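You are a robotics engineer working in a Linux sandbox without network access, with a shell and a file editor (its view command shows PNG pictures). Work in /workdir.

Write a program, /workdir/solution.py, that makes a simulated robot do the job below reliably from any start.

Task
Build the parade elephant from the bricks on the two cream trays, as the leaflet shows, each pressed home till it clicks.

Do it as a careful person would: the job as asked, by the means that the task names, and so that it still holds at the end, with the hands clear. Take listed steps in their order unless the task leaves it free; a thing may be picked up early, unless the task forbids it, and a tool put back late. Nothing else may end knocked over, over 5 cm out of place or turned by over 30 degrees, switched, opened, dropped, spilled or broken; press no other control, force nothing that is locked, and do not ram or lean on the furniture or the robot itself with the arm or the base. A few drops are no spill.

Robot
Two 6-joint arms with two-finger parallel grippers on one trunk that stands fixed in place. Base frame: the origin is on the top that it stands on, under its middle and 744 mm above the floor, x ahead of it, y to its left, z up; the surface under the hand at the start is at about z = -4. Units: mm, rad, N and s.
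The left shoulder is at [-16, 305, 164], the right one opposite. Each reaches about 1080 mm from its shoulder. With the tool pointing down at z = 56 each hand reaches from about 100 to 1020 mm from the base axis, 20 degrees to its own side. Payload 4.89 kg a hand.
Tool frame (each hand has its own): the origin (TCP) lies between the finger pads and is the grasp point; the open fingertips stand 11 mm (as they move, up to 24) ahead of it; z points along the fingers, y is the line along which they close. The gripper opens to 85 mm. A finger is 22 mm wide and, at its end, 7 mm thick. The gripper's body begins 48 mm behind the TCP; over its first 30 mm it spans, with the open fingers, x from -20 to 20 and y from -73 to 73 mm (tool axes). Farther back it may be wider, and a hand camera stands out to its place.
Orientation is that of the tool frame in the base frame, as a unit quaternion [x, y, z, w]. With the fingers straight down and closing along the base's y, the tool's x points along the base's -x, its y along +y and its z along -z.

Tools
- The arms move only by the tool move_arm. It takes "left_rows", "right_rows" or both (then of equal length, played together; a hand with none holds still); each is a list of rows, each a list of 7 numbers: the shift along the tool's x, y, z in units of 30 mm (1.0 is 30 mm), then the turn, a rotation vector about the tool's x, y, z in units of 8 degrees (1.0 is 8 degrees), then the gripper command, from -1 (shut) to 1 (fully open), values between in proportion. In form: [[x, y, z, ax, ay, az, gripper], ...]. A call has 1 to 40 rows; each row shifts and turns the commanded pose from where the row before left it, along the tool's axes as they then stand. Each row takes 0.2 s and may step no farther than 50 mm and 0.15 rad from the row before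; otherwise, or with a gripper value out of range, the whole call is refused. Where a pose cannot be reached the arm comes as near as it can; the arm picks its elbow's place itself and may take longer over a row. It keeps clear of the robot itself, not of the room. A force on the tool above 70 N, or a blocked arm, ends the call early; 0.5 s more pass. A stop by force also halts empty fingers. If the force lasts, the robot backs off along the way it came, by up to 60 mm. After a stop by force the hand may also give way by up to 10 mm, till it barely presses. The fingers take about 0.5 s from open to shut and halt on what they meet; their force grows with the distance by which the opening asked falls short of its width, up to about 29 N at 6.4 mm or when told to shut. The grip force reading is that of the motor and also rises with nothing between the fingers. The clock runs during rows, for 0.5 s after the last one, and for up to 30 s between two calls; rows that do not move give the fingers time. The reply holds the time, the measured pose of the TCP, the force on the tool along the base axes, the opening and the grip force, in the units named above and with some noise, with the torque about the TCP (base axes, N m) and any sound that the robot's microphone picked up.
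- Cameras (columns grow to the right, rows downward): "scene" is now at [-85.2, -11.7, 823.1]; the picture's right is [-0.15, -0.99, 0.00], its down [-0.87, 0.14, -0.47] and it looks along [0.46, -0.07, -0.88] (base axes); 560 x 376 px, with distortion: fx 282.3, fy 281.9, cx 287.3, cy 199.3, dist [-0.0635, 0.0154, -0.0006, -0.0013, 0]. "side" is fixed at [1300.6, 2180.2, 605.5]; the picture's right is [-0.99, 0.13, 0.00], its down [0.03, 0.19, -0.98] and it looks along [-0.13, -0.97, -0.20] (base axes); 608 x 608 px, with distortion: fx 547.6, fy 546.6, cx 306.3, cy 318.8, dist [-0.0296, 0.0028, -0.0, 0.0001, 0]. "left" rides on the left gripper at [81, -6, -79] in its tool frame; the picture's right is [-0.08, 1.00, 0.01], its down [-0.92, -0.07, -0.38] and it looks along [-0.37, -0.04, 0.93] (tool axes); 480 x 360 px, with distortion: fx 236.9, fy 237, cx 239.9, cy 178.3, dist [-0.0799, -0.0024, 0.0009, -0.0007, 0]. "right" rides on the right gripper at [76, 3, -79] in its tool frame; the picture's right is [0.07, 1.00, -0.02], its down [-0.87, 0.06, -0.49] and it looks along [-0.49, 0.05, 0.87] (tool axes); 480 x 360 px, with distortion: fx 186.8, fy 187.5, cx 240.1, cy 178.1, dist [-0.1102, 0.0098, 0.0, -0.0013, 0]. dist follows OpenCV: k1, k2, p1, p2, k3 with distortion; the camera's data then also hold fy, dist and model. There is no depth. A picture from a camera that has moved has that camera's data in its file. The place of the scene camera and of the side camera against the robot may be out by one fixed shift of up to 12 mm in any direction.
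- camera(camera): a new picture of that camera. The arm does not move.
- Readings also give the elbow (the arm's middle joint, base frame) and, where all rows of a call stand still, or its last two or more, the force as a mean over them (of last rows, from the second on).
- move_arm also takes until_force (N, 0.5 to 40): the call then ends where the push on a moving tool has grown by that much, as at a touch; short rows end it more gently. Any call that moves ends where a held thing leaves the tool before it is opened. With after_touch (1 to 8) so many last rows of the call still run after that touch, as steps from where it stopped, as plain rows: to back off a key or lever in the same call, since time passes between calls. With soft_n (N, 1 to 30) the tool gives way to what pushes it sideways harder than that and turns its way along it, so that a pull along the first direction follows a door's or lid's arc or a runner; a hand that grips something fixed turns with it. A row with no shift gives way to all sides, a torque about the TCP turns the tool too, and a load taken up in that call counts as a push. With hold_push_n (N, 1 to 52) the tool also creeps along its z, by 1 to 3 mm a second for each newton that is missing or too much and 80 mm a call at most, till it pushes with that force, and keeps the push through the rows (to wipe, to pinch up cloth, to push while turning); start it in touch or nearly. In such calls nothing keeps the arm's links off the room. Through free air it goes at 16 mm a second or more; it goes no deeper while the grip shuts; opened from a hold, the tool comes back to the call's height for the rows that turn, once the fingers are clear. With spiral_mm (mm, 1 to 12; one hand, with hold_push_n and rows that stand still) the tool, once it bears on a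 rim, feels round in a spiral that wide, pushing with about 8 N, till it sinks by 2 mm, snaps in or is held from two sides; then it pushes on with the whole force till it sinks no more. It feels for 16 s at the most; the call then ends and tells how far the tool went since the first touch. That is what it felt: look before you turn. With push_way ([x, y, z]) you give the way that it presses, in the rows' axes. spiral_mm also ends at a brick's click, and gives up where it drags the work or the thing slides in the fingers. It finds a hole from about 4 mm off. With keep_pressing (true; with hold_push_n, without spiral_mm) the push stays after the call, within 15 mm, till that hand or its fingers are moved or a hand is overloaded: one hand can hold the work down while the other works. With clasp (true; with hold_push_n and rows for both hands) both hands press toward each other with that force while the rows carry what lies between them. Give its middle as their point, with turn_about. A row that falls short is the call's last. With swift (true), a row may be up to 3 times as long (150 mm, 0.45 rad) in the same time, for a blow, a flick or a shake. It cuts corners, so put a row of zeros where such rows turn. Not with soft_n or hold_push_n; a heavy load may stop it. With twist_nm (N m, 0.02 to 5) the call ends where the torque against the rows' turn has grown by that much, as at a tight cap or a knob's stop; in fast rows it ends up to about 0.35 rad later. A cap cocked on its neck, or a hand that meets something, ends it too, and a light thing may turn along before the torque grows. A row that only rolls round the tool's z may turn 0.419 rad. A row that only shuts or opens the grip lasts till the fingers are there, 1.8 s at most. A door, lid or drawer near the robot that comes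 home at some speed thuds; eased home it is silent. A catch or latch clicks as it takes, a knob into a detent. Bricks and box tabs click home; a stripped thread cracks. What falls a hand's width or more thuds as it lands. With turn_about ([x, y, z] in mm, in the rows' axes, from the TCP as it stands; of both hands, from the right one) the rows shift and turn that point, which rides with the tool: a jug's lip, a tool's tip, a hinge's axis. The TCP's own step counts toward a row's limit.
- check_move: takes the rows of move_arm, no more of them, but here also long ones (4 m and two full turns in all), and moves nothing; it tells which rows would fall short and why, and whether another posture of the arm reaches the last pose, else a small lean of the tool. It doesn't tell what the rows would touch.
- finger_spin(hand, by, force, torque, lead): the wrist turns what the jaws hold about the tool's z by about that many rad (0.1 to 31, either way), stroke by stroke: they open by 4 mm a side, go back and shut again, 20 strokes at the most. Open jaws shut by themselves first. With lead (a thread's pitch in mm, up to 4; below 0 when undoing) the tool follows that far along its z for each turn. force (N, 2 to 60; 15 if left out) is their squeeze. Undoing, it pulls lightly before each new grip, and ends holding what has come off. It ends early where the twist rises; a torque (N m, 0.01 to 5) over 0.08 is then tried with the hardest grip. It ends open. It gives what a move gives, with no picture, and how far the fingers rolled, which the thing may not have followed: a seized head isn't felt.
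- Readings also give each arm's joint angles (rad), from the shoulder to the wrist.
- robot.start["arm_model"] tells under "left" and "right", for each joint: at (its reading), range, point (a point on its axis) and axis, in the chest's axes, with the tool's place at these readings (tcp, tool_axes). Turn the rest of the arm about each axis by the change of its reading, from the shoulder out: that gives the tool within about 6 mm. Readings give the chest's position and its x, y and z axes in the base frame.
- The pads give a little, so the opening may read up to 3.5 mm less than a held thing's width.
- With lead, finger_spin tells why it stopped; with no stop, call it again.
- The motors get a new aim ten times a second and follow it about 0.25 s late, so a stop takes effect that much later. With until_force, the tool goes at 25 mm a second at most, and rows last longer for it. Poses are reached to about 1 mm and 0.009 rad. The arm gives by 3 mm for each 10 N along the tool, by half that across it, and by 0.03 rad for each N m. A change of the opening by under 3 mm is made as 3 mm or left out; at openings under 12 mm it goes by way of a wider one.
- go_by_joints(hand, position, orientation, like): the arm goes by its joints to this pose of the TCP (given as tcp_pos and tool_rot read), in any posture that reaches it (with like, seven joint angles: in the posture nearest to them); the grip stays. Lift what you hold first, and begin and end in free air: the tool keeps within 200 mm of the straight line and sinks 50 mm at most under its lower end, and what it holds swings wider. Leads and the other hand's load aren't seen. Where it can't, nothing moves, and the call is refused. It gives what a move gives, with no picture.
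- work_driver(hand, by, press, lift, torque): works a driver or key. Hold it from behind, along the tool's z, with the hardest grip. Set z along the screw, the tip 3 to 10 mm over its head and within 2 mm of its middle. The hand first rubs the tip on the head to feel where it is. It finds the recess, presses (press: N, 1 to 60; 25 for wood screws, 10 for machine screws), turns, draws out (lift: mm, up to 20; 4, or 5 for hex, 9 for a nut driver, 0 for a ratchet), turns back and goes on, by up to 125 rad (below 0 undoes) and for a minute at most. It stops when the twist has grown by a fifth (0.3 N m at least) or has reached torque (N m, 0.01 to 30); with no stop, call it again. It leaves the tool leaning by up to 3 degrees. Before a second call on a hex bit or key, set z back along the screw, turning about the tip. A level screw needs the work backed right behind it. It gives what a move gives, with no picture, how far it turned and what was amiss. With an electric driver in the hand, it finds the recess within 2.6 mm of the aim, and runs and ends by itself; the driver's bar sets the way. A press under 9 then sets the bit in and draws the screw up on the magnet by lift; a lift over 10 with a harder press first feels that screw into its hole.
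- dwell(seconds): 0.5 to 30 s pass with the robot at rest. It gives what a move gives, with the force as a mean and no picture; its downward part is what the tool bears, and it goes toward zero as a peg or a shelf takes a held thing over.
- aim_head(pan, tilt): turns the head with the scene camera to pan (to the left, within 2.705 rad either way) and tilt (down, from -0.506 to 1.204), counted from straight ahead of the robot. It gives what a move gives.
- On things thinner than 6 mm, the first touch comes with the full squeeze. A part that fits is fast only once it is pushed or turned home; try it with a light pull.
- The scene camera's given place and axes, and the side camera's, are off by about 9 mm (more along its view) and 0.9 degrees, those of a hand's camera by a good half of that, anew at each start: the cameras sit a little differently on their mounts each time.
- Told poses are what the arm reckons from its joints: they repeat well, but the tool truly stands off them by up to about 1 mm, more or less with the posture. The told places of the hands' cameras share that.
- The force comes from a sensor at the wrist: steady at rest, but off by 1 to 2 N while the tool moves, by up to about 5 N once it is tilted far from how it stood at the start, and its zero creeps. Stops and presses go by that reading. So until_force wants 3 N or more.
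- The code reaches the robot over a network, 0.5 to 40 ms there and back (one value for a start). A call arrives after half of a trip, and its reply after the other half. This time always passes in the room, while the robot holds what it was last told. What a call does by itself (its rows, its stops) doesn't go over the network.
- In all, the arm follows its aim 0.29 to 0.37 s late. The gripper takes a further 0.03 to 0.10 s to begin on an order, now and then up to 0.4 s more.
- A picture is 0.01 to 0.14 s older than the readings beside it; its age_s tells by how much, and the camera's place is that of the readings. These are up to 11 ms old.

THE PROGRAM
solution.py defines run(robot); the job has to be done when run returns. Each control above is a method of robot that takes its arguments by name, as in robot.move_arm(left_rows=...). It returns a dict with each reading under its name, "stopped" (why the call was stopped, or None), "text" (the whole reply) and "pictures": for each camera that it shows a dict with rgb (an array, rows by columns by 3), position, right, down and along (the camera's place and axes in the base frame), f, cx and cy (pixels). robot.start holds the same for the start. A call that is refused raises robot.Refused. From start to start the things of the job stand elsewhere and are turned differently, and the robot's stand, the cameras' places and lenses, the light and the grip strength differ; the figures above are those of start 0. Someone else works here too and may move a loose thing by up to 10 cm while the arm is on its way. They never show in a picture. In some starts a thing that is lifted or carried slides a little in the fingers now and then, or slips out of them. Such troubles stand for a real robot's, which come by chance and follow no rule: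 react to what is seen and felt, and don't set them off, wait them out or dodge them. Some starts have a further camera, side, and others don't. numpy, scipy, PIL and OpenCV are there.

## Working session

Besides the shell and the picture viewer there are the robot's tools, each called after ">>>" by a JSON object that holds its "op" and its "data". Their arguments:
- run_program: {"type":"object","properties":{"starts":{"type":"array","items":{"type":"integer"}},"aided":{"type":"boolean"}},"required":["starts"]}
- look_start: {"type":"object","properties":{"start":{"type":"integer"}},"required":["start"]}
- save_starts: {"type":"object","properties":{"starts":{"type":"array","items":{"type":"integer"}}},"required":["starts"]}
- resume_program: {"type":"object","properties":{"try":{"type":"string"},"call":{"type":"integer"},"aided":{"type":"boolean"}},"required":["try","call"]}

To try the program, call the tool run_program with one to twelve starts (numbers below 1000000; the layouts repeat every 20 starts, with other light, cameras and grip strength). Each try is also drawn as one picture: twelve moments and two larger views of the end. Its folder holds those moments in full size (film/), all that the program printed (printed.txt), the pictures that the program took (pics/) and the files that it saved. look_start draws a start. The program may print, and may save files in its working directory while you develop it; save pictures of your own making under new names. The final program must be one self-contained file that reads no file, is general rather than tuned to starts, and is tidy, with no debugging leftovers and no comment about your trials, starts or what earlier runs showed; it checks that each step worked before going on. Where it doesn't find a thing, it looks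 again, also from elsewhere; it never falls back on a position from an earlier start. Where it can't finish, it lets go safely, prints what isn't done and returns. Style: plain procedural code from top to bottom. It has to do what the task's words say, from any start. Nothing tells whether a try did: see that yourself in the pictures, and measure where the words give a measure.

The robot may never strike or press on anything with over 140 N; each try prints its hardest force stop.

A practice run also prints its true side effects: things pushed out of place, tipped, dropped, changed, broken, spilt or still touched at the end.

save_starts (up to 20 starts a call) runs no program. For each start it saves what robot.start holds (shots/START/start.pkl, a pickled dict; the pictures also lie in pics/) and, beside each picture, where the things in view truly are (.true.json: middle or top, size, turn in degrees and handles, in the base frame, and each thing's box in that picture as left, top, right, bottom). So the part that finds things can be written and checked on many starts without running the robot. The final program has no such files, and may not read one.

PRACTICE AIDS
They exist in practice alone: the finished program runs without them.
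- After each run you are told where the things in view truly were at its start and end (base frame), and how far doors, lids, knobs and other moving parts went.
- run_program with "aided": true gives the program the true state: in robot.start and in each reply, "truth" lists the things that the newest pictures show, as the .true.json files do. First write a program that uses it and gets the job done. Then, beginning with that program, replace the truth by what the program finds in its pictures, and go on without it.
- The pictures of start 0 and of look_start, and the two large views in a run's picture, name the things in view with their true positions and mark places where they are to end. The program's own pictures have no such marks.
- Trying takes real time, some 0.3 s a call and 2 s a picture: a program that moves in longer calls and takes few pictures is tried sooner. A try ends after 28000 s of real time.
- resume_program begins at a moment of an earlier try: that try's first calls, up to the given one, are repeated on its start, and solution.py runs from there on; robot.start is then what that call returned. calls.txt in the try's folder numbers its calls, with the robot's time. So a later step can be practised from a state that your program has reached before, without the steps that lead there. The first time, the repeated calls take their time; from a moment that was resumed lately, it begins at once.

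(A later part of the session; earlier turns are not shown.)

```bash
cd /workdir; cat dev/p1_model.py dev/p2_find.py
```

```text
"""Builds the leaflet's parade elephant on the green plate.

The hand cameras are calibrated on the plate.  Parts are found, and measured in the fingers,
by fitting drawings of their known shapes to the pictures.  Units: mm, degrees, N.
"""
import functools
import itertools

import cv2
import numpy as np
from scipy.optimize import least_squares
from scipy.spatial import ConvexHull
from scipy.spatial.transform import Rotation

# ---------------------------------------------------------------- the kit and the leaflet

PITCH, BRICK, THIN = 16.0, 19.2, 6.4
STUD_HEIGHT, STUD_RADIUS, HOLE_RADIUS = 4.5, 4.3, 3.1
SLOPE_LIP = 6.4
TRAY_FLOOR, TRAY_RIM = 4.0, 13.0

# kind: colour, studs along x, studs along y, height, whether it slopes down toward +x
KINDS = {
    'base': ('green', 10, 6, 6.0, False),
    'grey 2x2': ('grey', 2, 2, BRICK, False),
    'grey 2x4': ('grey', 4, 2, BRICK, False),
    'grey 2x6': ('grey', 6, 2, BRICK, False),
    'grey slope': ('grey', 2, 2, BRICK, True),
    'pink slope': ('pink', 2, 2, BRICK, True),
    'red 2x4': ('red', 4, 2, BRICK, False),
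    'yellow 2x2': ('yellow', 2, 2, BRICK, False),
    'red plate': ('red', 2, 2, THIN, False),
    'orange plate': ('orange', 4, 2, THIN, False),
}

# leaflet step, kind, middle in studs from the plate's middle, layer, turn on the plate
LEAFLET = [
    (2, 'grey 2x2', -3, 0, 0, 0), (2, 'grey 2x2', 1, 0, 0, 0), (2, 'grey 2x2', 4, 0, 0, 0),
    (3, 'grey 2x2', -3, 0, 1, 0), (3, 'grey 2x2', 1, 0, 1, 0), (3, 'grey 2x2', 4, 0, 1, 0),
    (4, 'grey 2x2', 4, 0, 2, 0), (4, 'grey 2x6', -1, 0, 2, 0),
    (5, 'red 2x4', -1, 0, 3, 90),
    (6, 'grey 2x4', 3, 0, 3, 0), (6, 'grey slope', -3, 0, 3, 180),
    (7, 'pink slope', 2, -1, 4, -90), (7, 'pink slope', 2, 1, 4, 90),
    (8, 'yellow 2x2', -1, 0, 4, 0), (8, 'grey slope', 4, 0, 4, 0),
    (9, 'orange plate', -1, 0, 5, 90), (9, 'red plate', 2, 0, 5, 0),
]

# ---------------------------------------------------------------- geometry


def frame(position=(0, 0, 0), turn=(0, 0, 0)):
    """4x4 pose from a position and a rotation vector."""
    pose = np.eye(4)
    pose[:3, :3] = cv2.Rodrigues(np.radians(np.array(turn, float)))[0]
    pose[:3, 3] = position
    return pose


def turn_of(pose):
    return Rotation.from_matrix(pose[:3, :3]).as_rotvec(degrees=True)


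def yaw_of(pose):
    return np.degrees(np.arctan2(pose[1, 0], pose[0, 0]))


def wrap(angle, period=360.0):
    return (angle + period / 2) % period - period / 2


def apply(pose, points):
    return np.asarray(points, float) @ pose[:3, :3].T + pose[:3, 3]


inv, norm = np.linalg.inv, np.linalg.norm


def box(xs, ys, zs):
    return np.stack(np.meshgrid(xs, ys, zs, indexing='ij'), -1).reshape(-1, 3).astype(float)


def planes_of(corners):
    return np.unique(ConvexHull(corners).equations.round(6) + 0.0, axis=0)


@functools.cache
def shape(kind):
    """Corners, face planes and stud feet of a part; its origin is the middle of its underside."""
    _, nx, ny, height, sloped = KINDS[kind]
    a, b = nx * PITCH / 2 - 0.1, ny * PITCH / 2 - 0.1
    corners = box((-a, a), (-b, b), (0, height))
    studs = box((np.arange(nx) - (nx - 1) / 2) * PITCH, (np.arange(ny) - (ny - 1) / 2) * PITCH, [height])
    if sloped:
        corners = np.vstack([box([-a], (-b, b), (0, height)), box([0], (-b, b), [height]),
                             box([a], (-b, b), (0, SLOPE_LIP))])
        studs = studs[studs[:, 0] < 0]
    return corners, planes_of(corners), studs


def with_studs(kind):
    """Corners of the hull round a part and its studs."""
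    corners, _, studs = shape(kind)
    low, high = studs[0] - STUD_RADIUS, studs[-1] + STUD_RADIUS
    return np.vstack([corners, box((low[0], high[0]), (low[1], high[1]), [studs[0, 2] + STUD_HEIGHT])])


def middle_of(kind, pose):
    return apply(pose, shape(kind)[0].mean(0))


def symmetry(kind):
    """The least turn about the vertical that leaves the part the same."""
    _, nx, ny, _, sloped = KINDS[kind]
    return 360 if sloped else 90 if nx == ny else 180


@functools.cache
def resting_poses(kind):
    """The poses in which a part can lie still on a floor, with its middle over the origin."""
    corners, poses = with_studs(kind), []
    for plane in planes_of(corners):
        pose = frame(turn=Rotation.align_vectors([(0, 0, -1)], [plane[:3]])[0].as_rotvec(degrees=True))
        pose[:3, 3] = (*-middle_of(kind, pose)[:2], -plane[3])
        foot = apply(pose, corners)[apply(pose, corners)[:, 2] < 0.01, :2]
        if ConvexHull(foot).equations[:, 2].max() < -3.5 and (symmetry(kind) == 360 or plane[:2].min() >= 0):
            poses.append(pose)
    return poses


CAMERA_BOX, WRIST_BOX = box((30, 105), (-25, 25), (-115, -65)), box((-60, 60), (-60, 60), (-300, -130))


def tip_ahead(opening):
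    """How far the fingertips stand ahead of the TCP."""
    return np.sqrt(57.1 ** 2 - (opening / 2 - 4.9) ** 2) - 32.9


def gripper_solids(opening):
    """Corners of the convex pieces of the gripper, in the tool frame."""
    y, tip = opening / 2, tip_ahead(opening)
    finger = np.vstack([box((-11, 11), (y, y + 7.5), [tip]), box((-11, 11), (y, y + 15), (tip - 20, tip - 38))])
    links = np.vstack([box((-19.5, 19.5), (y + 1, y + 31), [tip - 38]), box((-20, 20), (4, 73), [-78])])
    body = np.vstack([box((-20, 20), (-40, 40), [-48]), box((-40, 40), (-45, 45), [-80])])
    return [finger, finger * (1, -1, 1), links, links * (1, -1, 1), body]


def cast(planes, origin, rays):
    """Distance along each ray to a convex solid (inf where it misses), and the face met."""
    slope = rays @ planes[:, :3].T.astype(np.float32)
    slope[slope == 0] = 1e-9
    reach = -(planes[:, :3] @ origin + planes[:, 3]).astype(np.float32) / slope
    entries = np.where(slope < 0, reach, -np.inf)
    near, far = entries.max(-1), np.where(slope > 0, reach, np.inf).min(-1)
    return np.where((near < far) & (near > 0), near, np.inf), entries.argmax(-1)


# ---------------------------------------------------------------- drawing parts and fitting them to pictures

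SHADES, FINE, FIELD = 14, 3, 1.55
FLAT, LEVEL, FREE = (50, 50, 0, 0, 0, 50), (50, 50, 50, 1, 1, 50), (50, 50, 50, 50, 50, 50)


def project(view, points):
    p = apply(inv(view['pose']), points)
    depth = np.maximum(p[..., 2], 0.2 * np.hypot(p[..., 0], p[..., 1]) + 1e-6)
    x, y = p[..., 0] / depth, p[..., 1] / depth
    fx, fy, cx, cy, k1, k2, p1, p2, k3 = view['lens']
    r2 = np.minimum(x * x + y * y, FIELD ** 2)
    radial = 1 + r2 * (k1 + r2 * (k2 + r2 * k3))
    return np.stack([fx * (x * radial + 2 * p1 * x * y + p2 * (r2 + 2 * x * x)) + cx,
                     fy * (y * radial + 2 * p2 * x * y + p1 * (r2 + 2 * y * y)) + cy], -1)


@functools.cache
def pixel_rays(lens, rows, columns):
    fx, fy, cx, cy = lens[:4]
    grid = np.dstack(np.meshgrid(np.arange(columns), np.arange(rows))).astype(float).reshape(-1, 1, 2)
    flat = cv2.undistortPointsIter(grid, np.array([[fx, 0, cx], [0, fy, cy], [0, 0, 1]]), np.array(lens[4:]),
                                   None, None, (cv2.TERM_CRITERIA_COUNT, 40, 0))
    return np.dstack([flat.reshape(rows, columns, 2), np.ones((rows, columns))]).astype(np.float32)


def grow(mask, pixels):
    disc = cv2.getStructuringElement(cv2.MORPH_ELLIPSE, (2 * pixels + 1, 2 * pixels + 1))
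    return cv2.dilate(mask.astype(np.uint8), disc) > 0


def smooth(image, sigma):
    return cv2.GaussianBlur(image.astype(np.float32), (0, 0), sigma).reshape(image.shape)


def make_view(picture, tool, opening, correction, blur):
    """A hand camera's picture with its corrected pose and the pixels that the gripper leaves free."""
    told = frame(picture['position'])
    told[:3, :3] = Rotation.from_matrix(np.array([picture[k] for k in ('right', 'down', 'along')]).T).as_matrix()
    lens = (picture['f'], picture.get('fy', picture['f']), picture['cx'], picture['cy'], *picture.get('dist', [0] * 5))
    rgb = np.asarray(picture['rgb'], np.float32)
    rays = pixel_rays(lens, *rgb.shape[:2])
    mount = inv(tool) @ told @ correction
    coarse = rays[::2, ::2] @ mount[:3, :3].T.astype(np.float32)
    hidden = np.any([np.isfinite(cast(planes_of(solid), mount[:3, 3], coarse)[0])
                     for solid in gripper_solids(opening)], 0)
    hidden = cv2.resize(hidden.astype(np.uint8), rgb.shape[1::-1], interpolation=cv2.INTER_NEAREST)
    free = ~grow(hidden, 3) & (norm(rays[..., :2], axis=-1) < FIELD)
    return {'rgb': rgb, 'rays': rays, 'lens': lens, 'told': told, 'pose': told @ correction,
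            'tool': tool, 'free': free, 'blur': blur}


def window(view, parts, margin):
    """The rows and columns of the picture that hold these parts, or None."""
    pixels = np.vstack([project(view, apply(pose, shape(kind)[0] + (0, 0, lift)))
                        for kind, pose in parts for lift in (0, STUD_HEIGHT)])
    low = np.maximum(np.floor(pixels.min(0)) - margin, 0).astype(int)
    high = np.minimum(np.ceil(pixels.max(0)) + margin + 1, view['rgb'].shape[1::-1]).astype(int)
    return (slice(low[1], high[1]), slice(low[0], high[0])) if (high - low).min() > 2 else None


def cast_part(kind, origin, rays):
    """Distance and shade number (face, stud ring, hole, stud wall) for rays given in the part's frame."""
    _, planes, studs = shape(kind)
    depth, shade = cast(planes, origin, rays)
    foot = studs[0, 2]
    rise = np.where(np.abs(rays[..., 2]) < 1e-4, -1e-4, rays[..., 2])
    to_top, to_foot = (foot + STUD_HEIGHT - origin[2]) / rise, (foot - origin[2]) / rise
    flat = rays[..., :2]
    middle = origin[:2] + flat * ((to_top + to_foot) / 2)[..., None]
    stud = np.clip(np.round((middle - studs[0, :2]) / PITCH) * PITCH + studs[0, :2], studs[0, :2], studs[-1, :2])
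    start = origin[:2] - stud
    a, b = (flat ** 2).sum(-1) + 1e-9, (flat * start).sum(-1)
    square = b * b - a * ((start ** 2).sum(-1) - STUD_RADIUS ** 2)
    root = np.sqrt(np.maximum(square, 0))
    near = np.maximum((-b - root) / a, np.minimum(to_top, to_foot))
    met = (square > 0) & (near < np.minimum((-b + root) / a, np.maximum(to_top, to_foot))) & (near < depth) & (near > 0)
    entry = start[met] + flat[met] * near[met, None]
    floor = norm(start[met] + flat[met] * to_foot[met, None], axis=-1) < HOLE_RADIUS
    top = np.where(norm(entry, axis=-1) > HOLE_RADIUS, 7, 8 + floor)
    shade[met] = np.where(near[met] == to_top[met], top, 10 + (entry[:, 0] > 0) + 2 * (entry[:, 1] > 0))
    depth[met] = near[met]
    return depth, shade


def draw(view, parts, area, fine=FINE):
    """Label picture (0 is background) and depth of the parts in an area, with fine x fine samples a pixel."""
    rays = cv2.resize(view['rays'][area], None, fx=fine, fy=fine, interpolation=cv2.INTER_LINEAR)
    labels, depth = np.zeros(rays.shape[:2], int), np.full(rays.shape[:2], np.inf, np.float32)
    for number, (kind, pose) in enumerate(parts):
        own = window(view, [(kind, pose)], 5 if kind == 'base' else 2)
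        if own is None:
            continue
        own = tuple(slice(max(o.start - w.start, 0) * fine, max(o.stop - w.start, 0) * fine) for o, w in zip(own, area))
        if labels[own].size:
            camera = (inv(pose) @ view['pose']).astype(np.float32)
            distance, shade = cast_part(kind, camera[:3, 3], rays[own] @ camera[:3, :3].T)
            front = distance < depth[own]
            depth[own][front] = distance[front]
            labels[own][front] = 1 + number * SHADES + shade[front]
    return labels, depth


def paint(view, parts, area):
    """The parts drawn in the shades that suit the picture best: drawing, cover and depth."""
    labels, depth = draw(view, parts, area)
    seen, free = view['rgb'][area], view['free'][area]
    rows, columns = free.shape
    present = np.bincount(labels.ravel()) > 0
    present[0] = True
    count = present.sum()
    pixel = np.arange(rows * columns).reshape(rows, columns).repeat(FINE, 0).repeat(FINE, 1)
    share = np.bincount((pixel * count + (np.cumsum(present) - 1)[labels]).ravel(), minlength=rows * columns * count)
    share = smooth(share.reshape(rows, columns, count), view['blur']) / FINE ** 2
    cover = 1 - share[..., 0]
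    outside = ((cover < 0.02) & free)[..., None]
    behind = ((smooth(seen * outside, 1.5) + 1e-3 * smooth(seen * outside, 5))
              / (smooth(outside, 1.5) + 1e-3 * smooth(outside, 5) + 1e-12))
    drawing = behind * share[..., :1]
    used = free & (cover > 0.02)
    basis, wanted = share[used][:, 1:].astype(float), (seen - drawing)[used]
    if used.any():
        mean = wanted.sum(0) / basis.sum()
        shades = np.linalg.solve(basis.T @ basis + 0.3 * np.eye(count - 1), basis.T @ wanted + 0.3 * mean)
        drawing = drawing + share[..., 1:] @ shades.astype(np.float32)
    depth = cv2.erode(np.minimum(depth[FINE // 2::FINE, FINE // 2::FINE], 1e4), np.ones((5, 5), np.uint8))
    return drawing, cover, depth


def nearby(values, mask):
    """The local mean of values that are given for the pixels of a mask."""
    image = np.zeros(mask.shape, np.float32)
    image[mask] = values
    return smooth(image, 2.0)[mask] / smooth(mask, 2.0)[mask]


def mismatch(view, parts, pivot):
    """Normal equations for a small move of the parts (shift and turn in the pivot's axes), and how alike they look."""
    area = window(view, parts, 7)
    if area is None:
        return np.zeros((6, 6)), np.zeros(6), 0.0
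    drawing, cover, depth = paint(view, parts, area)
    used = view['free'][area] & (depth < 1e4)
    if used.sum() < 30:
        return np.zeros((6, 6)), np.zeros(6), 0.0
    points = apply(inv(pivot) @ view['pose'], view['rays'][area][used] * depth[used, None])
    pixels = project(view, apply(pivot, points))
    by_row, by_column = np.gradient(drawing, axis=(0, 1))
    stack = np.zeros(drawing.shape + (8,), np.float32)
    for axis, step in enumerate(np.eye(6) * 0.01):
        flow = (project(view, apply(pivot @ frame(step[:3], step[3:]), points)) - pixels) / 0.01
        stack[used, :, axis] = -by_column[used] * flow[:, :1] - by_row[used] * flow[:, 1:]
    stack[used, :, 6], stack[used, :, 7] = view['rgb'][area][used], drawing[used]
    stack = stack.reshape(*used.shape, 24)
    detail = (stack[used] - smooth(stack, 2.0)[used] / smooth(used, 2.0)[used, None]).reshape(-1, 3, 8)
    detail -= 0.5 * detail.mean(1, keepdims=True)
    change, seen, drawn = detail[..., :6], detail[..., 6], detail[..., 7]
    error, contrast = (nearby((values ** 2).sum(1), used) for values in (seen - drawn, seen))
    weighted = (change / (error + np.median(error) / 2 + 1)[:, None, None]).reshape(-1, 6).astype(float)
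    even = 1 / (contrast + np.median(contrast) / 2 + 1e-3)[:, None]
    likeness = (even * seen * drawn).sum() / np.sqrt((even * seen ** 2).sum() * (even * drawn ** 2).sum() + 1e-6)
    return weighted.T @ change.reshape(-1, 6), weighted.T @ (seen - drawn).ravel(), likeness


def shrunk(view, factor):
    """The view at a lower resolution."""
    if factor == 1:
        return view
    rgb, rays, free = (cv2.resize(view[key].astype(np.float32), None, fx=1 / factor, fy=1 / factor, interpolation=cv2.INTER_AREA)
                       for key in ('rgb', 'rays', 'free'))
    fx, fy, cx, cy, *distortion = view['lens']
    lens = (fx / factor, fy / factor, (cx + 0.5) / factor - 0.5, (cy + 0.5) / factor - 0.5, *distortion)
    return dict(view, rgb=smooth(rgb, 0.7), rays=rays, free=free > 0.9, lens=lens, blur=0.8)


def without(view, parts):
    """The view less the pixels that these parts cover."""
    area, free = window(view, parts, 6) if parts else None, view['free'].copy()
    if area:
        free[area] &= ~grow(draw(view, parts, area, 1)[0] > 0, 2)
    return dict(view, free=free)


def studs_in_view(view, parts):
    """For each stud of the parts, whether it lies in the free part of the picture."""
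    pixels = np.vstack([project(view, apply(pose, shape(kind)[2])) for kind, pose in parts])
    return cv2.remap(view['free'].astype(np.uint8), pixels[None].astype(np.float32), None, cv2.INTER_NEAREST) > 0


def placed(pose, parts):
    return [(kind, pose @ place) for kind, place in parts]


def alone(kind):
    return [(kind, np.eye(4))]


def fit(views, parts, pose, leeway=FLAT, scales=(1,), rounds=8):
    """Moves a rigid group of parts, given in the frame pose, till it matches the views, from coarse to fine.

    leeway says how far each shift and turn may be expected to go.  Gives the pose and the likeness (1 at best).
    """
    stiffness = np.diag(1 / np.maximum(leeway, 1e-4) ** 2)
    moved = np.zeros(6)
    for scale in scales:
        scaled = [shrunk(view, scale) for view in views]
        for _ in range(rounds):
            normals, pulls, likenesses = zip(*[mismatch(view, placed(pose, parts), pose) for view in scaled])
            step = np.linalg.solve(sum(normals) + stiffness, sum(pulls) - stiffness @ moved)
            step /= max(1.0, np.abs(step).max() / (3 * scale))
            pose, moved = pose @ frame(step[:3], step[3:]), moved + step
            if np.abs(step).max() < 0.04 * scale ** 2:
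                break
    studs = [studs_in_view(view, placed(pose, parts)) for view in views]
    weights = [min(1.0, max(seen.mean() / 0.4, seen.sum() / 20)) for seen in studs]
    return pose, np.dot(weights, likenesses) / max(1.0, sum(weights))

# ---------------------------------------------------------------- finding things on a map seen from above

CELL = 2.0
GRID = np.dstack(np.meshgrid(np.arange(-60, 700, CELL), np.arange(-700, 700, CELL), indexing='ij'))


def top_view(views, level):
    """The views blended into a map at this height, in log colours, and where the map is known."""
    points = np.dstack([GRID, np.full(GRID.shape[:2], level)])
    total, weights = 0.0, 1e-12
    for view in views:
        pixels = project(view, points).astype(np.float32)
        nearness = (300 / norm(points - view['pose'][:3, 3], axis=-1)) ** 6
        weight = cv2.remap(view['free'].astype(np.float32), pixels, None, cv2.INTER_NEAREST) * nearness
        total = total + cv2.remap(view['rgb'], pixels, None, cv2.INTER_LINEAR) * weight[..., None]
        weights = weights + weight
    return np.log(total / weights[..., None] + 5).astype(np.float32), weights > 1e-3


def best_rectangles(evidence, length, width, count, odds=0.0):
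    """Where the map shows filled rectangles of this size best, as (score, middle, yaw); odds add to the score."""
    reach = np.ceil(np.hypot(length, width) / 2 / CELL) + 8
    x, y = np.mgrid[-reach:reach + 1, -reach:reach + 1] * CELL
    best, yaws = np.full(evidence.shape, -np.inf), np.zeros(evidence.shape)
    for yaw in range(0, 90 if length == width else 180, 5):
        c, s = np.cos(np.radians(yaw)), np.sin(np.radians(yaw))
        outside = np.maximum(np.abs(c * x + s * y) - length / 2, np.abs(c * y - s * x) - width / 2)
        pattern = np.clip(0.7 - outside / 2, -0.8, 1) * (outside < 10)
        score = cv2.filter2D(evidence.astype(np.float32), -1, pattern / pattern[pattern > 0].sum())
        yaws[score > best] = yaw
        best = np.maximum(best, score)
    found, best = [], best + odds
    for _ in range(count):
        cell = np.unravel_index(best.argmax(), best.shape)
        found.append((best[cell], GRID[cell], yaws[cell]))
        best[norm(GRID - GRID[cell], axis=-1) < 26] = -np.inf
    return found


def find_tray(colours, known, side):
    """Pose and width of the tray on this side of the robot: four bright lines round a square."""
    light = colours.mean(-1)
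    ridge = np.clip(light - smooth(light, 2), -0.08, 0.08) * ~grow(~known, 6) * (side * GRID[..., 1] > -100)
    best = {'score': -np.inf}
    for yaw in np.arange(-45, 45, 0.7):
        pose = frame((320, side * 280, 0), (0, 0, yaw))
        cells = apply(pose, np.dstack([*np.mgrid[-190:190, -190:190] * CELL, np.zeros((380, 380))]))
        turned = cv2.remap(ridge, ((cells[..., 1::-1] - GRID[0, 0, ::-1]) / CELL).astype(np.float32), None, cv2.INTER_LINEAR)
        lines = cv2.blur(turned, (111, 1)), cv2.blur(turned, (1, 111))
        for width in range(128, 150):
            sides = np.array([np.roll(lines[axis], shift, axis) for axis in (0, 1) for shift in (width // 2, -width // 2)])
            score = sides.min(0) + sides.mean(0)
            if score.max() > best['score']:
                middle = cells[np.unravel_index(score.argmax(), score.shape)]
                middle = frame(middle, (0, 0, yaw)) @ frame(np.array([1, 1, 0]) * (width % 2) * CELL / 2)
                best = {'score': score.max(), 'pose': middle, 'width': width * CELL}
    return best


def find_plate(views, parts, level, leeway=FLAT):
    """Pose and likeness of the green plate with these parts on it, wherever it is."""
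    colours, known = top_view(views, level + 6)
    red, green, blue = np.moveaxis(smooth(colours, 1), -1, 0)
    evidence = np.where(known, (green > red + 0.25) & (green > blue + 0.15), 0.1)
    _, spot, yaw = best_rectangles(evidence, 10 * PITCH, 6 * PITCH, 1)[0]
    fits = [fit(views, parts, frame((*spot, level), (0, 0, yaw + flip)), leeway, (4, 2, 1)) for flip in (0, 180)[:len(parts)]]
    return max(fits, key=lambda result: result[1])


def tray_depth(tray, points):
    """How far points lie inside the tray's rim."""
    local = (np.asarray(points)[..., :2] - tray['pose'][:2, 3]) @ tray['pose'][:2, :2]
    return tray['width'] / 2 - np.abs(local).max(-1)


def floor_at(scene, spot):
    """The height of what a loose part would lie on at this spot."""
    levels = [0.0] + [TRAY_FLOOR for tray in scene['trays'].values() if tray_depth(tray, spot) > 0]
    for kind, place in scene['built']:
        if (np.abs(apply(inv(scene['plate'] @ place), (*spot, 0))) < shape(kind)[0].max(0))[:2].all():
            levels.append(place[2, 3] + KINDS[kind][3] + STUD_HEIGHT)
    return scene['table'] + max(levels)


def cream_of(colours):
    """The tray's colour in this light from the map cells on it, also where the camera is overexposed."""
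    usual, unclipped = np.median(colours, 0), colours[colours.max(1) < np.log(225)]
    if usual.max() < np.log(238) or len(unclipped) < 100:
        return usual
    tint = np.median(unclipped[unclipped.min(1) >= np.percentile(unclipped.min(1), 70)], 0)
    return tint + (usual - tint).max()


def colour_evidence(colours, cream):
    """For each brick colour, how surely (0 to 1) each place has it; cream is the tray's colour in this light."""
    change = smooth(colours, 0.6) - cream
    red, blue, light = change[..., 0] - change[..., 1], change[..., 2] - change[..., 1], change.mean(-1)
    hue = (1 - np.exp(blue)) / np.maximum(np.exp(red) - np.exp(blue), 0.01)
    margins = {
        'grey': [blue - red - 0.3 * light - 0.2, 0.13 - red, red + 0.35, light + 1.7, np.log(235) - colours.max(-1)],
        'pink': [red - 0.15, blue - 0.1, blue - 0.4 * red, light + 0.7],
        'red': [red - 0.5, 0.15 - hue, 0.4 * red - blue],
        'orange': [red - 0.35, hue - 0.12, 0.5 - hue],
        'yellow': [-blue - 0.6, hue - 0.43, red - 0.1],
    }
    return {colour: np.clip(0.5 + np.min(margin, 0) / 0.12, 0, 1) for colour, margin in margins.items()}


def look_alikes(kind):
    return [other for other in KINDS if KINDS[other][:3] == KINDS[kind][:3]]


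def edge_field(image):
    """The direction of the edges in a picture, as doubled angles, whatever their contrast."""
    by_row, by_column = np.gradient(smooth(image, 0.9), axis=(0, 1))
    doubled, strength = ((by_column + 1j * by_row) ** 2).sum(-1), (by_column ** 2 + by_row ** 2).sum(-1)
    doubled /= strength + smooth(strength, 2) + 3 * np.median(strength) + 1e-3
    return smooth(np.dstack([doubled.real, doubled.imag]), 0.6)


def match_edges(view, edges, kind, pose, reach):
    """Slides a part's drawn edges over the picture, up to so many mm.  Gives the best score and its pose."""
    area = window(view, [(kind, pose)], 4)
    if area is None:
        return 0.0, pose
    labels = draw(view, [(kind, pose)], area, 1)[0]
    drawn = edge_field(labels[..., None] == np.unique(labels))
    shifts = box(*[np.arange(-reach, reach, 0.7)] * 2, [0])
    middle = middle_of(kind, pose)
    columns, rows = np.round(project(view, middle + shifts) - project(view, middle)).astype(int).T
    border = max(np.abs(rows).max(), np.abs(columns).max())
    around = cv2.copyMakeBorder(edges, *[border] * 4, cv2.BORDER_CONSTANT)[tuple(slice(s.start, s.stop + 2 * border) for s in area)]
    scores = cv2.matchTemplate(around, drawn, cv2.TM_CCORR)[rows + border, columns + border] / (norm(drawn) + 1e-6)
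    return scores.max(), frame(shifts[scores.argmax()]) @ pose


def identify(views, kinds, spot, reach=18):
    """Which of these kinds lies near this spot of the floor, and how.

    One view finds a part that stands upright; two find it on whatever face it lies and however it leans.
    """
    guesses = []
    for view in views:
        edges = edge_field(view['rgb']) * view['free'][..., None]
        matches = [(*match_edges(view, edges, kind, frame(spot, (0, 0, yaw)) @ rest, reach), kind)
                   for kind in kinds for rest in resting_poses(kind) if len(views) > 1 or rest[2, 2] > 0.99
                   for yaw in range(0, symmetry(kind) if abs(rest[2, 2]) > 0.99 else 360, 20 // KINDS[kind][1])]
        guesses += sorted(matches, key=lambda match: -match[0])[:4 * len(views)]
    found = []
    for _, pose, kind in guesses:
        pivot = frame(middle_of(kind, pose))
        for leeway, doubt in [(FLAT, 0.0), (FREE, 0.04)][:len(views)]:
            moved = fit(views, [(kind, inv(pivot) @ pose)], pivot, leeway, (1, 1))[0] @ inv(pivot) @ pose
            likeness = np.mean([fit([view], alone(kind), moved, [0.2] * 6)[1] for view in views])
            found.append({'kind': kind, 'pose': moved, 'likeness': likeness - doubt})
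    return max(found, key=lambda part: part['likeness'])


def cells_near(points, margin):
    """The map cells within a margin of the points' outline."""
    edges = ConvexHull(np.asarray(points)[:, :2]).equations
    return (GRID @ edges[:, :2].T + edges[:, 2]).max(-1) < margin


def corners_of(part):
    return apply(part['pose'], shape(part['kind'])[0])


def find_parts(scene, evidence, odds, wanted):
    """The likeliest places of the wanted parts, by colour and size; the large ones are sought first."""
    parts, left = [], np.ones(GRID.shape[:2])
    for kind in sorted({look_alikes(kind)[0] for kind in wanted}, key=lambda kind: (-KINDS[kind][1], kind)):
        colour, nx, ny = KINDS[kind][:3]
        count = sum(other in look_alikes(kind) for other in wanted)
        for score, spot, yaw in best_rectangles(evidence[colour] * left, nx * PITCH + 2, ny * PITCH + 2, count, odds):
            if score > 0.1:
                parts.append({'kind': kind, 'pose': frame((*spot, floor_at(scene, spot)), (0, 0, yaw)), 'likeness': 0.0, 'tries': 0})
                left[cells_near(corners_of(parts[-1]), 4)] = 0
                odds = odds - cells_near(corners_of(parts[-1]), 12) * 0.3
    return parts
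```

```bash
cd /workdir; cat dev/p3_move.py; sed -n 1,300p dev/p4_job.py
```

```text
# ---------------------------------------------------------------- moving an arm

DOWN = np.diag([-1.0, 1, -1, 1])
OPEN, ON_STUDS = 85.0, 12.5
ARM_FOOT, POST = 100.0, 52.0
MAST_FOOT = [box((-40, 40), (-40, 40), (0, 60)), box((-110, 80), (-25, 25), (95, 110))]


def hand_pose(position, yaw, tilt=0.0):
    """Fingers down; at yaw 0 the camera is on the robot's side; tilt leans the wrist away from the camera."""
    return frame(position, (0, 0, yaw)) @ frame(turn=(0, tilt, 0)) @ DOWN


def heading(tool):
    return np.degrees(np.arctan2(-tool[0, 1], tool[1, 1]))


def raised(pose, by):
    return frame((0, 0, by)) @ pose


def listen(arm, reply):
    """Counts the clicks of parts that go home, less the pops of those that spring loose again."""
    sounds = str(reply.get('heard'))
    arm['clicks'] += sounds.count('click') - sounds.count('pop')


def note(arm, reply):
    name = arm['name']
    arm['tool'] = frame(reply[name + '_tcp_pos'], Rotation.from_quat(reply[name + '_tool_rot']).as_rotvec(degrees=True))
    arm['width'], arm['force'] = reply[name + '_grip_width'], np.array(reply[name + '_contact_force'])
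    listen(arm, reply)


def make_arm(robot, name):
    shoulder = np.array(robot.start['arm_model'][name]['point'][0][:2])
    arm = {'robot': robot, 'name': name, 'base': shoulder, 'side': np.sign(shoulder[1]), 'clicks': 0,
           'correction': np.eye(4), 'blur': 0.8, 'opening': OPEN, 'load': None}
    note(arm, robot.start)
    arm['aim'] = arm['tool']
    return arm


def rows_through(arm, poses, step, angle):
    rows, start = [], arm['aim']
    for goal in poses:
        shift, turn = goal[:3, 3] - start[:3, 3], turn_of(inv(start) @ goal)
        count = max(1, int(np.ceil(max(norm(shift) / step, norm(turn) / angle))))
        for i in range(count):
            axes = (start @ frame(turn=turn * i / count))[:3, :3]
            rows.append(np.r_[axes.T @ shift / count / 30, turn / count / 8, arm['opening'] / 42.5 - 1].tolist())
        start = goal
    return rows


def move(arm, poses, step=45.0, rest=2, **options):
    """Moves through the poses and rests for some rows.  Tells whether the call ran to its end."""
    start = arm['aim']
    rows = rows_through(arm, list(poses) + list(poses[-1:]) * rest, step, 8.0)
    for first in range(0, len(rows), 40):
        reply = arm['robot'].move_arm(**{arm['name'] + '_rows': rows[first:first + 40]}, **options)
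        note(arm, reply)
        if reply['stopped']:
            arm['aim'] = arm['tool']
            if 'until_force' in options:
                way = (poses[-1] - start)[:3, 3] / norm((poses[-1] - start)[:3, 3])
                arm['aim'] = frame(way * (way @ (arm['tool'] - start)[:3, 3])) @ start
            return False
    arm['aim'] = poses[-1]
    return True


def set_grip(arm, opening):
    arm['opening'] = opening
    move(arm, [arm['aim']], rest=0)


def in_reach(arm, poses):
    try:
        text = arm['robot'].check_move(**{arm['name'] + '_rows': rows_through(arm, poses, 150.0, 45.0)})['text']
    except arm['robot'].Refused:
        return False
    return 'fall short' not in text


def wrist_angle(arm, tool):
    """The bearing of the arm, and how far the wrist is rolled from it, at a tool pose."""
    x, y = apply(tool, (0, 0, -140))[:2] - arm['base']
    bearing = np.degrees(np.arctan2(y, x) + arm['side'] * np.arcsin(min(1.0, 127 / np.hypot(x, y))))
    return bearing, wrap(heading(tool) - bearing)


def in_the_open(arm, pose):
    """The pose shifted to where the hand can turn clear of the robot."""
    spot = np.array([max(pose[0, 3], 240), pose[1, 3]]) - arm['base']
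    spot = arm['base'] + spot * max(1.0, 330 / norm(spot))
    return frame((*(spot - pose[:2, 3]), 0)) @ pose


def across(arm, start, goal):
    """Poses from start to goal that roll the wrist the way its range allows."""
    yaws = [sum(wrist_angle(arm, pose)) for pose in (start, goal)]
    leans = [frame(turn=(0, 0, -yaw)) @ frame(turn=turn_of(pose)) for yaw, pose in zip(yaws, (start, goal))]
    shares = np.linspace(0, 1, int(abs(yaws[1] - yaws[0]) / 40) + 2)[1:]
    return [frame(start[:3, 3] * (1 - t) + goal[:3, 3] * t, (0, 0, yaws[0] * (1 - t) + yaws[1] * t))
            @ leans[0] @ frame(turn=turn_of(inv(leans[0]) @ leans[1]) * t) for t in shares]


def route(arm, goal, height, then=()):
    """A way up to a safe height, across and down to the goal, or None if it or what follows is out of reach."""
    if min(arm['aim'][0, 3], goal[0, 3]) < MAST_FOOT[1][:, 0].max() + 60:
        height = max(height, MAST_FOOT[1][:, 2].max() + 50)
    up, over = (raised(pose, max(0.0, height - pose[2, 3])) for pose in (arm['aim'], goal))
    out, back = in_the_open(arm, up), in_the_open(arm, over)
    for way in ([up, *across(arm, up, over), goal], [up, out, *across(arm, out, back), over, goal]):
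        if in_reach(arm, way + list(then)):
            return way
    return None


def follow(arm, way, step=45.0):
    """A move through free air.  Tells whether the hand arrived."""
    if way is None:
        return False
    move(arm, way, min(step, 25) if arm['load'] else step)
    miss = inv(arm['aim']) @ arm['tool']
    share = 0.3 if norm(miss[:3, 3]) < 1.5 and norm(turn_of(miss)) < 0.8 else 1.0
    arm['aim'] = arm['aim'] @ frame(miss[:3, 3] * share, turn_of(miss) * share)
    miss = inv(way[-1]) @ arm['tool']
    return norm(miss[:3, 3]) < 5 and norm(turn_of(miss)) < 2


def back_off(arm, goal):
    """Leaves a contact slowly; goes on if the call ends early as the fingers come free."""
    return any(follow(arm, [goal], 15) for _ in range(3))


def press(arm, depth, force, step=1.0):
    """Goes down till the push has grown by this force.  Tells whether it did."""
    return not move(arm, [raised(arm['aim'], -depth)], max(step, depth / 39), 0, until_force=force)


def look(arm):
    reply = arm['robot'].camera(camera=arm['name'])
    listen(arm, reply)
    return make_view(reply['pictures'][arm['name']], arm['tool'], min(arm['width'], OPEN), arm['correction'], arm['blur'])


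# ---------------------------------------------------------------- getting to know the table

# TCP x, y (toward the arm's side), yaw, tilt
SURVEY = [(380, 80, 0, 15), (200, 170, -20, 30), (250, 300, 0, 30), (380, 370, 0, 15), (440, 240, 0, 5)]
# yaw from the arm's bearing, height, tilt, how far the TCP stands beyond the plate's middle
CALIBRATION = [(0, 180, 0, 30), (-120, 100, 0, 45), (-40, 70, 15, 55), (40, 150, 0, 40), (120, 90, 0, 45)]
ALIKE = 0.62


def safe_height(scene):
    """A height of the TCP at which the fingers and what they hold pass over everything."""
    return scene['table'] + 70 + max(place[2, 3] for _, place in scene['built'])


def go(scene, arm, goal):
    return follow(arm, route(arm, goal, safe_height(scene)))


def park(arm):
    spot = hand_pose((400, arm['side'] * 500, 320), 0)
    if norm(arm['aim'] - spot) > 10 and not any(follow(arm, route(arm, spot, height)) for height in (320, 170)):
        back_off(arm, raised(arm['aim'], max(0.0, 230 - arm['aim'][2, 3])))
        arm['robot'].go_by_joints(hand=arm['name'], position=spot[:3, 3].tolist(), orientation=[0, 1, 0, 0])
        arm['aim'] = spot
        follow(arm, [spot])


def take_turn(scene, arm):
    """Clears the other arm away; heights are from now on those that this arm has felt."""
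    for other in scene['arms']:
        if other is not arm:
            park(other)
    scene['table'] = arm.get('table', scene['table'])


def survey_pose(arm, number):
    """The poses that overlook an arm's side; each further round of them stands a little elsewhere."""
    x, y, yaw, tilt = SURVEY[number % len(SURVEY)]
    shift = (0, 35, -35)[number // len(SURVEY) % 3]
    return hand_pose((x + abs(shift) / 2, arm['side'] * y + shift, 240), arm['side'] * yaw + shift / 3, tilt)


def seek_plate(scene, arm, leeway=FLAT):
    """Finds the plate from above, trying one outlook after the other."""
    for attempt, number in enumerate((0, 5, 10, 1, 4, 6, 0)):
        if go(scene, arm, survey_pose(arm, number)):
            pose, likeness = find_plate([beside_held(arm, look(arm))], scene['built'], scene['table'], leeway)
            say('seek plate', six(pose), likeness)
            if likeness > ALIKE - 0.03 * attempt:
                scene['plate'] = frame((*pose[:2, 3], scene['table']), (0, 0, yaw_of(pose)))
                return
    raise RuntimeError('the base plate is not to be seen')


def solve_mount(sightings, level=None):
    """The camera's correction and the plate's pose that explain all sightings, and the error left in pixels."""
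    studs = shape('base')[2][::7]
    first = sightings[0][1]

    def errors(x):
        terms = [x[:3] / 30, x[3:6] / 3, [0 if level is None else 10 * (x[8] - level)]]
        for view, seen in sightings:
            plate = frame(x[6:9], (0, 0, x[9] + 180 * round((yaw_of(seen) - yaw_of(first)) / 180)))
            corrected = dict(view, pose=view['told'] @ frame(x[:3], x[3:6]))
            terms.append((project(corrected, apply(plate, studs)) - project(view, apply(seen, studs))).ravel())
        return np.concatenate(terms)

    result = least_squares(errors, np.r_[np.zeros(6), first[:3, 3], yaw_of(first)])
    x = result.x
    return frame(x[:3], x[3:6]), frame(x[6:9], (0, 0, x[9])), np.sqrt(np.mean(result.fun ** 2))


def calibrate(scene, arm):
    """Learns how the hand's camera sits and blurs from views of the plate, and the table's height by touch."""
    take_turn(scene, arm)
    for _ in range(4):
        arm['opening'] = OPEN
        seek_plate(scene, arm, LEVEL)
        middle = scene['plate'][:3, 3]
        bearing = wrist_angle(arm, hand_pose(middle, 0))[0]
        sightings = []
        for yaw, height, tilt, beyond in CALIBRATION:
            spot = apply(frame(middle, (0, 0, bearing + yaw)), (beyond, 0, height))
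            if go(scene, arm, hand_pose(spot, bearing + yaw, tilt)):
                view = look(arm)
                pose = find_plate([view], scene['built'], scene['table'], LEVEL)[0]
                arm['blur'] = view['blur'] = max((0.5, 0.65, 0.8, 1.0, 1.2), key=lambda blur: mismatch(
                    dict(view, blur=blur), [('base', pose)], pose)[2])
                pose, likeness = fit([view], scene['built'], pose, FREE)
                if likeness > ALIKE:
                    sightings.append((view, pose))
        if len(sightings) < 3:
            continue
        _, plate, error = solve_mount(sightings)
        say('calib', len(sightings), error, six(plate))
        arm['opening'] = 32
        if error > 0.6 or not go(scene, arm, hand_pose(plate[:3, 3] + (0, 0, 48), bearing + wrap(yaw_of(plate) + 45 - bearing, 90))):
            continue
        touched = press(arm, 22, 4, 1.5)
        level = arm['tool'][2, 3] - tip_ahead(arm['width']) - KINDS['base'][3] - STUD_HEIGHT
        back_off(arm, raised(arm['aim'], 50))
        if touched and abs(level - plate[2, 3]) < 7:
            arm['correction'], scene['plate'], _ = solve_mount(sightings, level)
            arm['table'] = scene['table'] = level
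            say('calibrated', six(arm['correction']), level, arm['blur'])
            return
    raise RuntimeError(f"the {arm['name']} camera could not be calibrated")


def odds_of_parts(scene):
    """A map of how much less likely than on a tray a part is at each spot."""
    trays = scene['trays'].values()
    corners = [apply(tray['pose'], box((-0.5, 0.5), (-0.5, 0.5), [0]) * tray['width']) for tray in trays]
    wider = 20 * min(scene['surveys'], 4)
    table = cells_near(np.vstack(corners + [box([30], (-300, 300), [0])]) - (wider, 0, 0), 20 + wider) & (GRID[..., 0] > 10 - wider / 2)
    table &= norm(GRID, axis=-1) > POST
    for arm in scene['arms']:
        table &= np.abs(GRID - arm['base']).max(-1) > ARM_FOOT
    odds = np.where(np.max([tray_depth(tray, GRID) for tray in trays], 0) > 0, 0.0, np.where(table, -0.25, -np.inf))
    for spot in scene['false spots']:
        odds -= 0.2 * (norm(GRID - spot, axis=-1) < 20)
    return odds


def survey(scene):
    """Maps the trays and the parts that are not yet built in."""
    evidence = {}
    for arm in reversed(scene['arms']):
        take_turn(scene, arm)
        arm['opening'] = OPEN
        first = scene['surveys'] * len(SURVEY)
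        views = [look(arm) for number in range(first, first + len(SURVEY)) if go(scene, arm, survey_pose(arm, number))]
        if not views:
            raise RuntimeError(f"the {arm['name']} arm cannot overlook its tray")
        pose, likeness = find_plate(views[:1], scene['built'], scene['table'])
        if likeness > ALIKE:
            scene['plate'] = pose
        views = [without(view, placed(scene['plate'], scene['built'][1:])) for view in views]
        colours, known = top_view(views, scene['table'] + TRAY_RIM)
        tray = scene['trays'][arm['name']] = find_tray(colours, known, arm['side'])
        cream = cream_of(colours[known & (tray_depth(tray, GRID) > 0)])
        evidence[arm['name']] = {colour: sure * known for colour, sure in colour_evidence(colours, cream).items()}
    on_left = GRID[..., 1] > scene['plate'][1, 3]
    evidence = {colour: np.where(on_left, evidence['left'][colour], sure) for colour, sure in evidence['right'].items()}
    parts = find_parts(scene, evidence, odds_of_parts(scene), [entry[1] for entry in LEAFLET[len(scene['built']) - 1:]])
    for part, known in itertools.product(parts, scene['loose']):
        if known['likeness'] and known['kind'] in look_alikes(part['kind']) and norm((known['pose'] - part['pose'])[:2, 3]) < 7:
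            part.update(known, likeness=known['likeness'] * (scene['surveys'] % 3 > 0))
    scene['loose'] = parts
    scene['surveys'] += 1
    say('SURVEY', [(p['kind'], p['pose'][:2, 3].round().tolist()) for p in scene['loose']])


def stands_apart(scene, found, part):
    """Whether what was found for a part is not just a piece of another one."""
    others = [(other['kind'], other['pose']) for other in scene['loose'] if other['likeness'] and other is not part]
    middle = middle_of(found['kind'], found['pose'])
    return all((shape(kind)[1] @ (*apply(inv(pose), middle), 1)).max() > 0
               for kind, pose in others + placed(scene['plate'], scene['built']))


def inspect(scene, arm, part):
    """Looks at a part and its neighbours from close by; if need be, from two sides.  Tells whether it is there."""
    spot = middle_of(part['kind'], part['pose'])[:2]
    arm['opening'] = OPEN
    outward = np.degrees(np.arctan2(*(spot - arm['base'])[::-1]))
    least = ALIKE - 0.04 * min(2, sum(norm(spot - other) < 20 for other in scene['false spots']))
    views = []
    for yaw, beyond, height, tilt in [(0, 35, 85, 0), (outward, 55, 80, 15), (outward, 80, 95, 30), (outward, 100, 110, 40),
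                                      (70, 20, 85, 0), (-70, 20, 85, 0), (outward + 40, 50, 95, 30), (outward - 40, 50, 95, 30)]:
        over = hand_pose(apply(frame((*spot, scene['table']), (0, 0, yaw)), (beyond, 0, height)), yaw, tilt)
        if norm(over[:2, 3] - scene['plate'][:2, 3]) < 170:
            over[2, 3] = max(over[2, 3], safe_height(scene) - 10, floor_at(scene, spot) + 65)
        if len(views) == 2 or any(abs(wrap(heading(view['tool']) - yaw)) < 35 for view in views) or not go(scene, arm, over):
            continue
        views.append(look(arm))
        for other in scene['loose']:
            middle = middle_of(other['kind'], other['pose'])[:2]
            near = norm(middle - spot) < 80 and studs_in_view(views[-1], [(other['kind'], other['pose'])]).all()
            if other is part or (near and not other['likeness']):
                found = identify(views if other is part else views[-1:], look_alikes(other['kind']), (*middle, floor_at(scene, middle)))
                if other is part and len(views) == 2: say('FALLEN', found['kind'], middle_of(found['kind'], found['pose']), found['pose'][:3, 2], found['likeness'])
                say('inspect' if other is part else '  beside', found['kind'], six(found['pose'])[[0, 1, 5]], found['likeness'])
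                other.update(found if found['likeness'] > least and stands_apart(scene, found, other) else {'likeness': 0.0})
        tag('inspect', part=dict(part))
        if part['likeness'] > 0.7 and part['tries'] < 3:
            break
    return part['likeness'] > 0


# ---------------------------------------------------------------- taking parts

# how the hand may lean about the line along which it closes; to put a part down it may also lean across that line
TILTS = [0, 15, 30, 45, 55, -15, -25]
LEANS = [hand_pose((0, 0, 0), 0, tilt) for tilt in TILTS] + [frame(turn=(roll, 0, 0)) @ DOWN for roll in (48, -48)]
# the least cosine of a part's lean at which it counts as standing on its underside
UPRIGHT = 0.8
# where to seek a part that has slid in the fingers: along the tool's x and z, and turned about its y
SLIPS = [(0, 0, 0), (0, 4, 0), (0, -4, 0), (4, 0, 0), (-4, 0, 0), (0, 8, 0), (0, 3, 12), (0, 3, -12)]


def along_edges(corners):
    """Points along the lines between all pairs of corners."""
    pairs = np.array(list(itertools.combinations(corners, 2)))
    return np.vstack([np.linspace(a, b, int(norm(b - a) / 2.5) + 2) for a, b in pairs])


def obstacles(scene, ignored=None):
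    """Points on everything that stands on the table."""
    parts = [(part['kind'], part['pose']) for part in scene['loose'] if part is not ignored]
    points = [apply(pose, along_edges(with_studs(kind))) for kind, pose in parts + placed(scene['plate'], scene['built'])]
    points += [along_edges(solid) for solid in MAST_FOOT]
    for tray in scene['trays'].values():
        half = tray['width'] / 2
        side = box(np.arange(-half, half, 2), (half - 2, half + 2), scene['table'] + np.array([TRAY_FLOOR + 3, TRAY_RIM]))
        points += [apply(tray['pose'] @ frame(turn=(0, 0, turn)), side) for turn in range(0, 360, 90)]
    return np.vstack(points)


def room_round(solids, pose, points):
    """The least distance of the points from these solids, given by their planes in the frame pose."""
    spread = 1 + norm(pose[:2, 2])
    local = apply(inv(pose), points[norm(points[:, :2] - pose[:2, 3], axis=1) < (60 + points[:, 2]) * spread])
    return min((local @ planes[:, :3].T + planes[:, 3]).max(1).min(initial=50) for planes in solids)


@functools.cache
def hand_planes(opening):
    return [planes_of(solid) for solid in gripper_solids(opening) + [CAMERA_BOX, WRIST_BOX]]


def leans_safely(arm, tool):
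    """Whether the wrist stays off the arm's base, up from the table and away from what stands beyond the trays."""
    wrist, spot = apply(tool, (0, 0, -250))[:2], tool[:2, 3]
    return (norm(wrist - arm['base']) > max(240, norm(spot - arm['base']) - 110)
            and (np.abs(wrist) < np.maximum(np.abs(spot) + 70, (450, 480))).all())


def best_lean(held):
    """The lean of the hand that brings a held part nearest to upright, and the angle that is then left."""
    lean = max(LEANS, key=lambda lean: (lean @ held)[2, 2])
    return lean, np.degrees(np.arccos(min(1.0, (lean @ held)[2, 2])))


def as_it_lies(part):
    """A frame in the middle of the face that the part lies on, z upward, and the part's size along its axes."""
    turns = [frame(turn=turn) for turn in Rotation.create_group('O').as_rotvec(degrees=True)]
    turn = max(turns, key=lambda turn: (part['pose'] @ turn)[2, 2] + np.trace(turn) / 1000)
    corners = apply(inv(turn), with_studs(part['kind']))
    low, high = corners.min(0), corners.max(0)
    return part['pose'] @ turn @ frame((*(low + high)[:2] / 2, low[2])), high - low


def grasps_of(scene, arm, part):
    """The ways to take a part with room for the fingers, the best first.  A direct one allows building it in at once."""
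    kind, sloped, upright = part['kind'], KINDS[part['kind']][4], part['pose'][2, 2] > UPRIGHT
    pose, size = as_it_lies(part)
    floor = apply(part['pose'], with_studs(kind))[:, 2].min()
    points = obstacles(scene, part)
    points = points[norm(points[:, :2] - pose[:2, 3], axis=1) < 160 + 2 * points[:, 2]]
    grasps = []
    for turn in range(0, 360, 90):
        length, width = size[1::-1] if turn % 180 else size[:2]
        yaw = wrap(yaw_of(pose) + turn)
        if width > 70 or (abs(yaw) > 110 and pose[0, 3] > 280):
            continue
        by_lip = sloped and abs((inv(part['pose']) @ pose @ frame(turn=(0, 0, turn)))[1, 1]) < 0.5
        shifts = {0, -4, 4} | {sign * round(length / 2 - end) for sign in (1, -1) for end in (8, 16)}
        depths = (1.2,) if size[2] < 12 or (by_lip and upright) else (6.5, 10.5) if size[2] < 25 else (size[2] - 20, size[2] - 16)
        for shift, depth, gap, tilt in itertools.product(shifts, depths, (5, 2.5), TILTS):
            lean = np.sin(np.radians(tilt))
            tool = (pose @ frame(turn=(0, 0, turn)) @ hand_pose((shift - 5 * lean, 0, depth + 11 * abs(lean)), 0, tilt)
                    @ frame((0, 0, -tip_ahead(width))))
            if not leans_safely(arm, tool) or apply(tool, np.vstack(gripper_solids(width + 2 * gap)))[:, 2].min() < floor + 1:
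                continue
            room = room_round(hand_planes(width + 2 * gap), tool, points)
            held = inv(tool) @ part['pose'] @ frame(turn=(0, 0, turn * (symmetry(kind) == 90)))
            direct = upright and not tilt and abs(shift) <= 4 - 4 * sloped and (turn % 180 == 0 or symmetry(kind) == 90)
            cost = (8 * (not direct) + abs(shift) / 4 + (depth != depths[0]) + 2 * (gap < 5) + abs(tilt) / 10 + 6 * by_lip
                    + abs(yaw) / 180 + 2 * max(0, 3 - room) + best_lean(held)[1] / 2)
            if room > 0.8:
                grasps.append({'tool': tool, 'held': held, 'opening': width + 2 * gap, 'width': width, 'direct': direct, 'cost': cost})
                grasps[-1]['dbg'] = (turn, shift, depth, gap, tilt, round(room, 1))
    return sorted(grasps, key=lambda grasp: grasp['cost'])


def take(scene, arm, part):
    """Takes the part in the best way that the arm reaches.  Gives that grasp, or None if there is none."""
    for grasp in grasps_of(scene, arm, part)[:150]:
        way = route(arm, raised(grasp['tool'], 25), safe_height(scene), [grasp['tool']])
        if way:
            break
    else:
        return None
    say('grasp', grasp['dbg'], grasp['direct'])
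    arm['opening'] = grasp['opening']
    if follow(arm, way):
        spot = frame(part['pose'][:3, 3])
```

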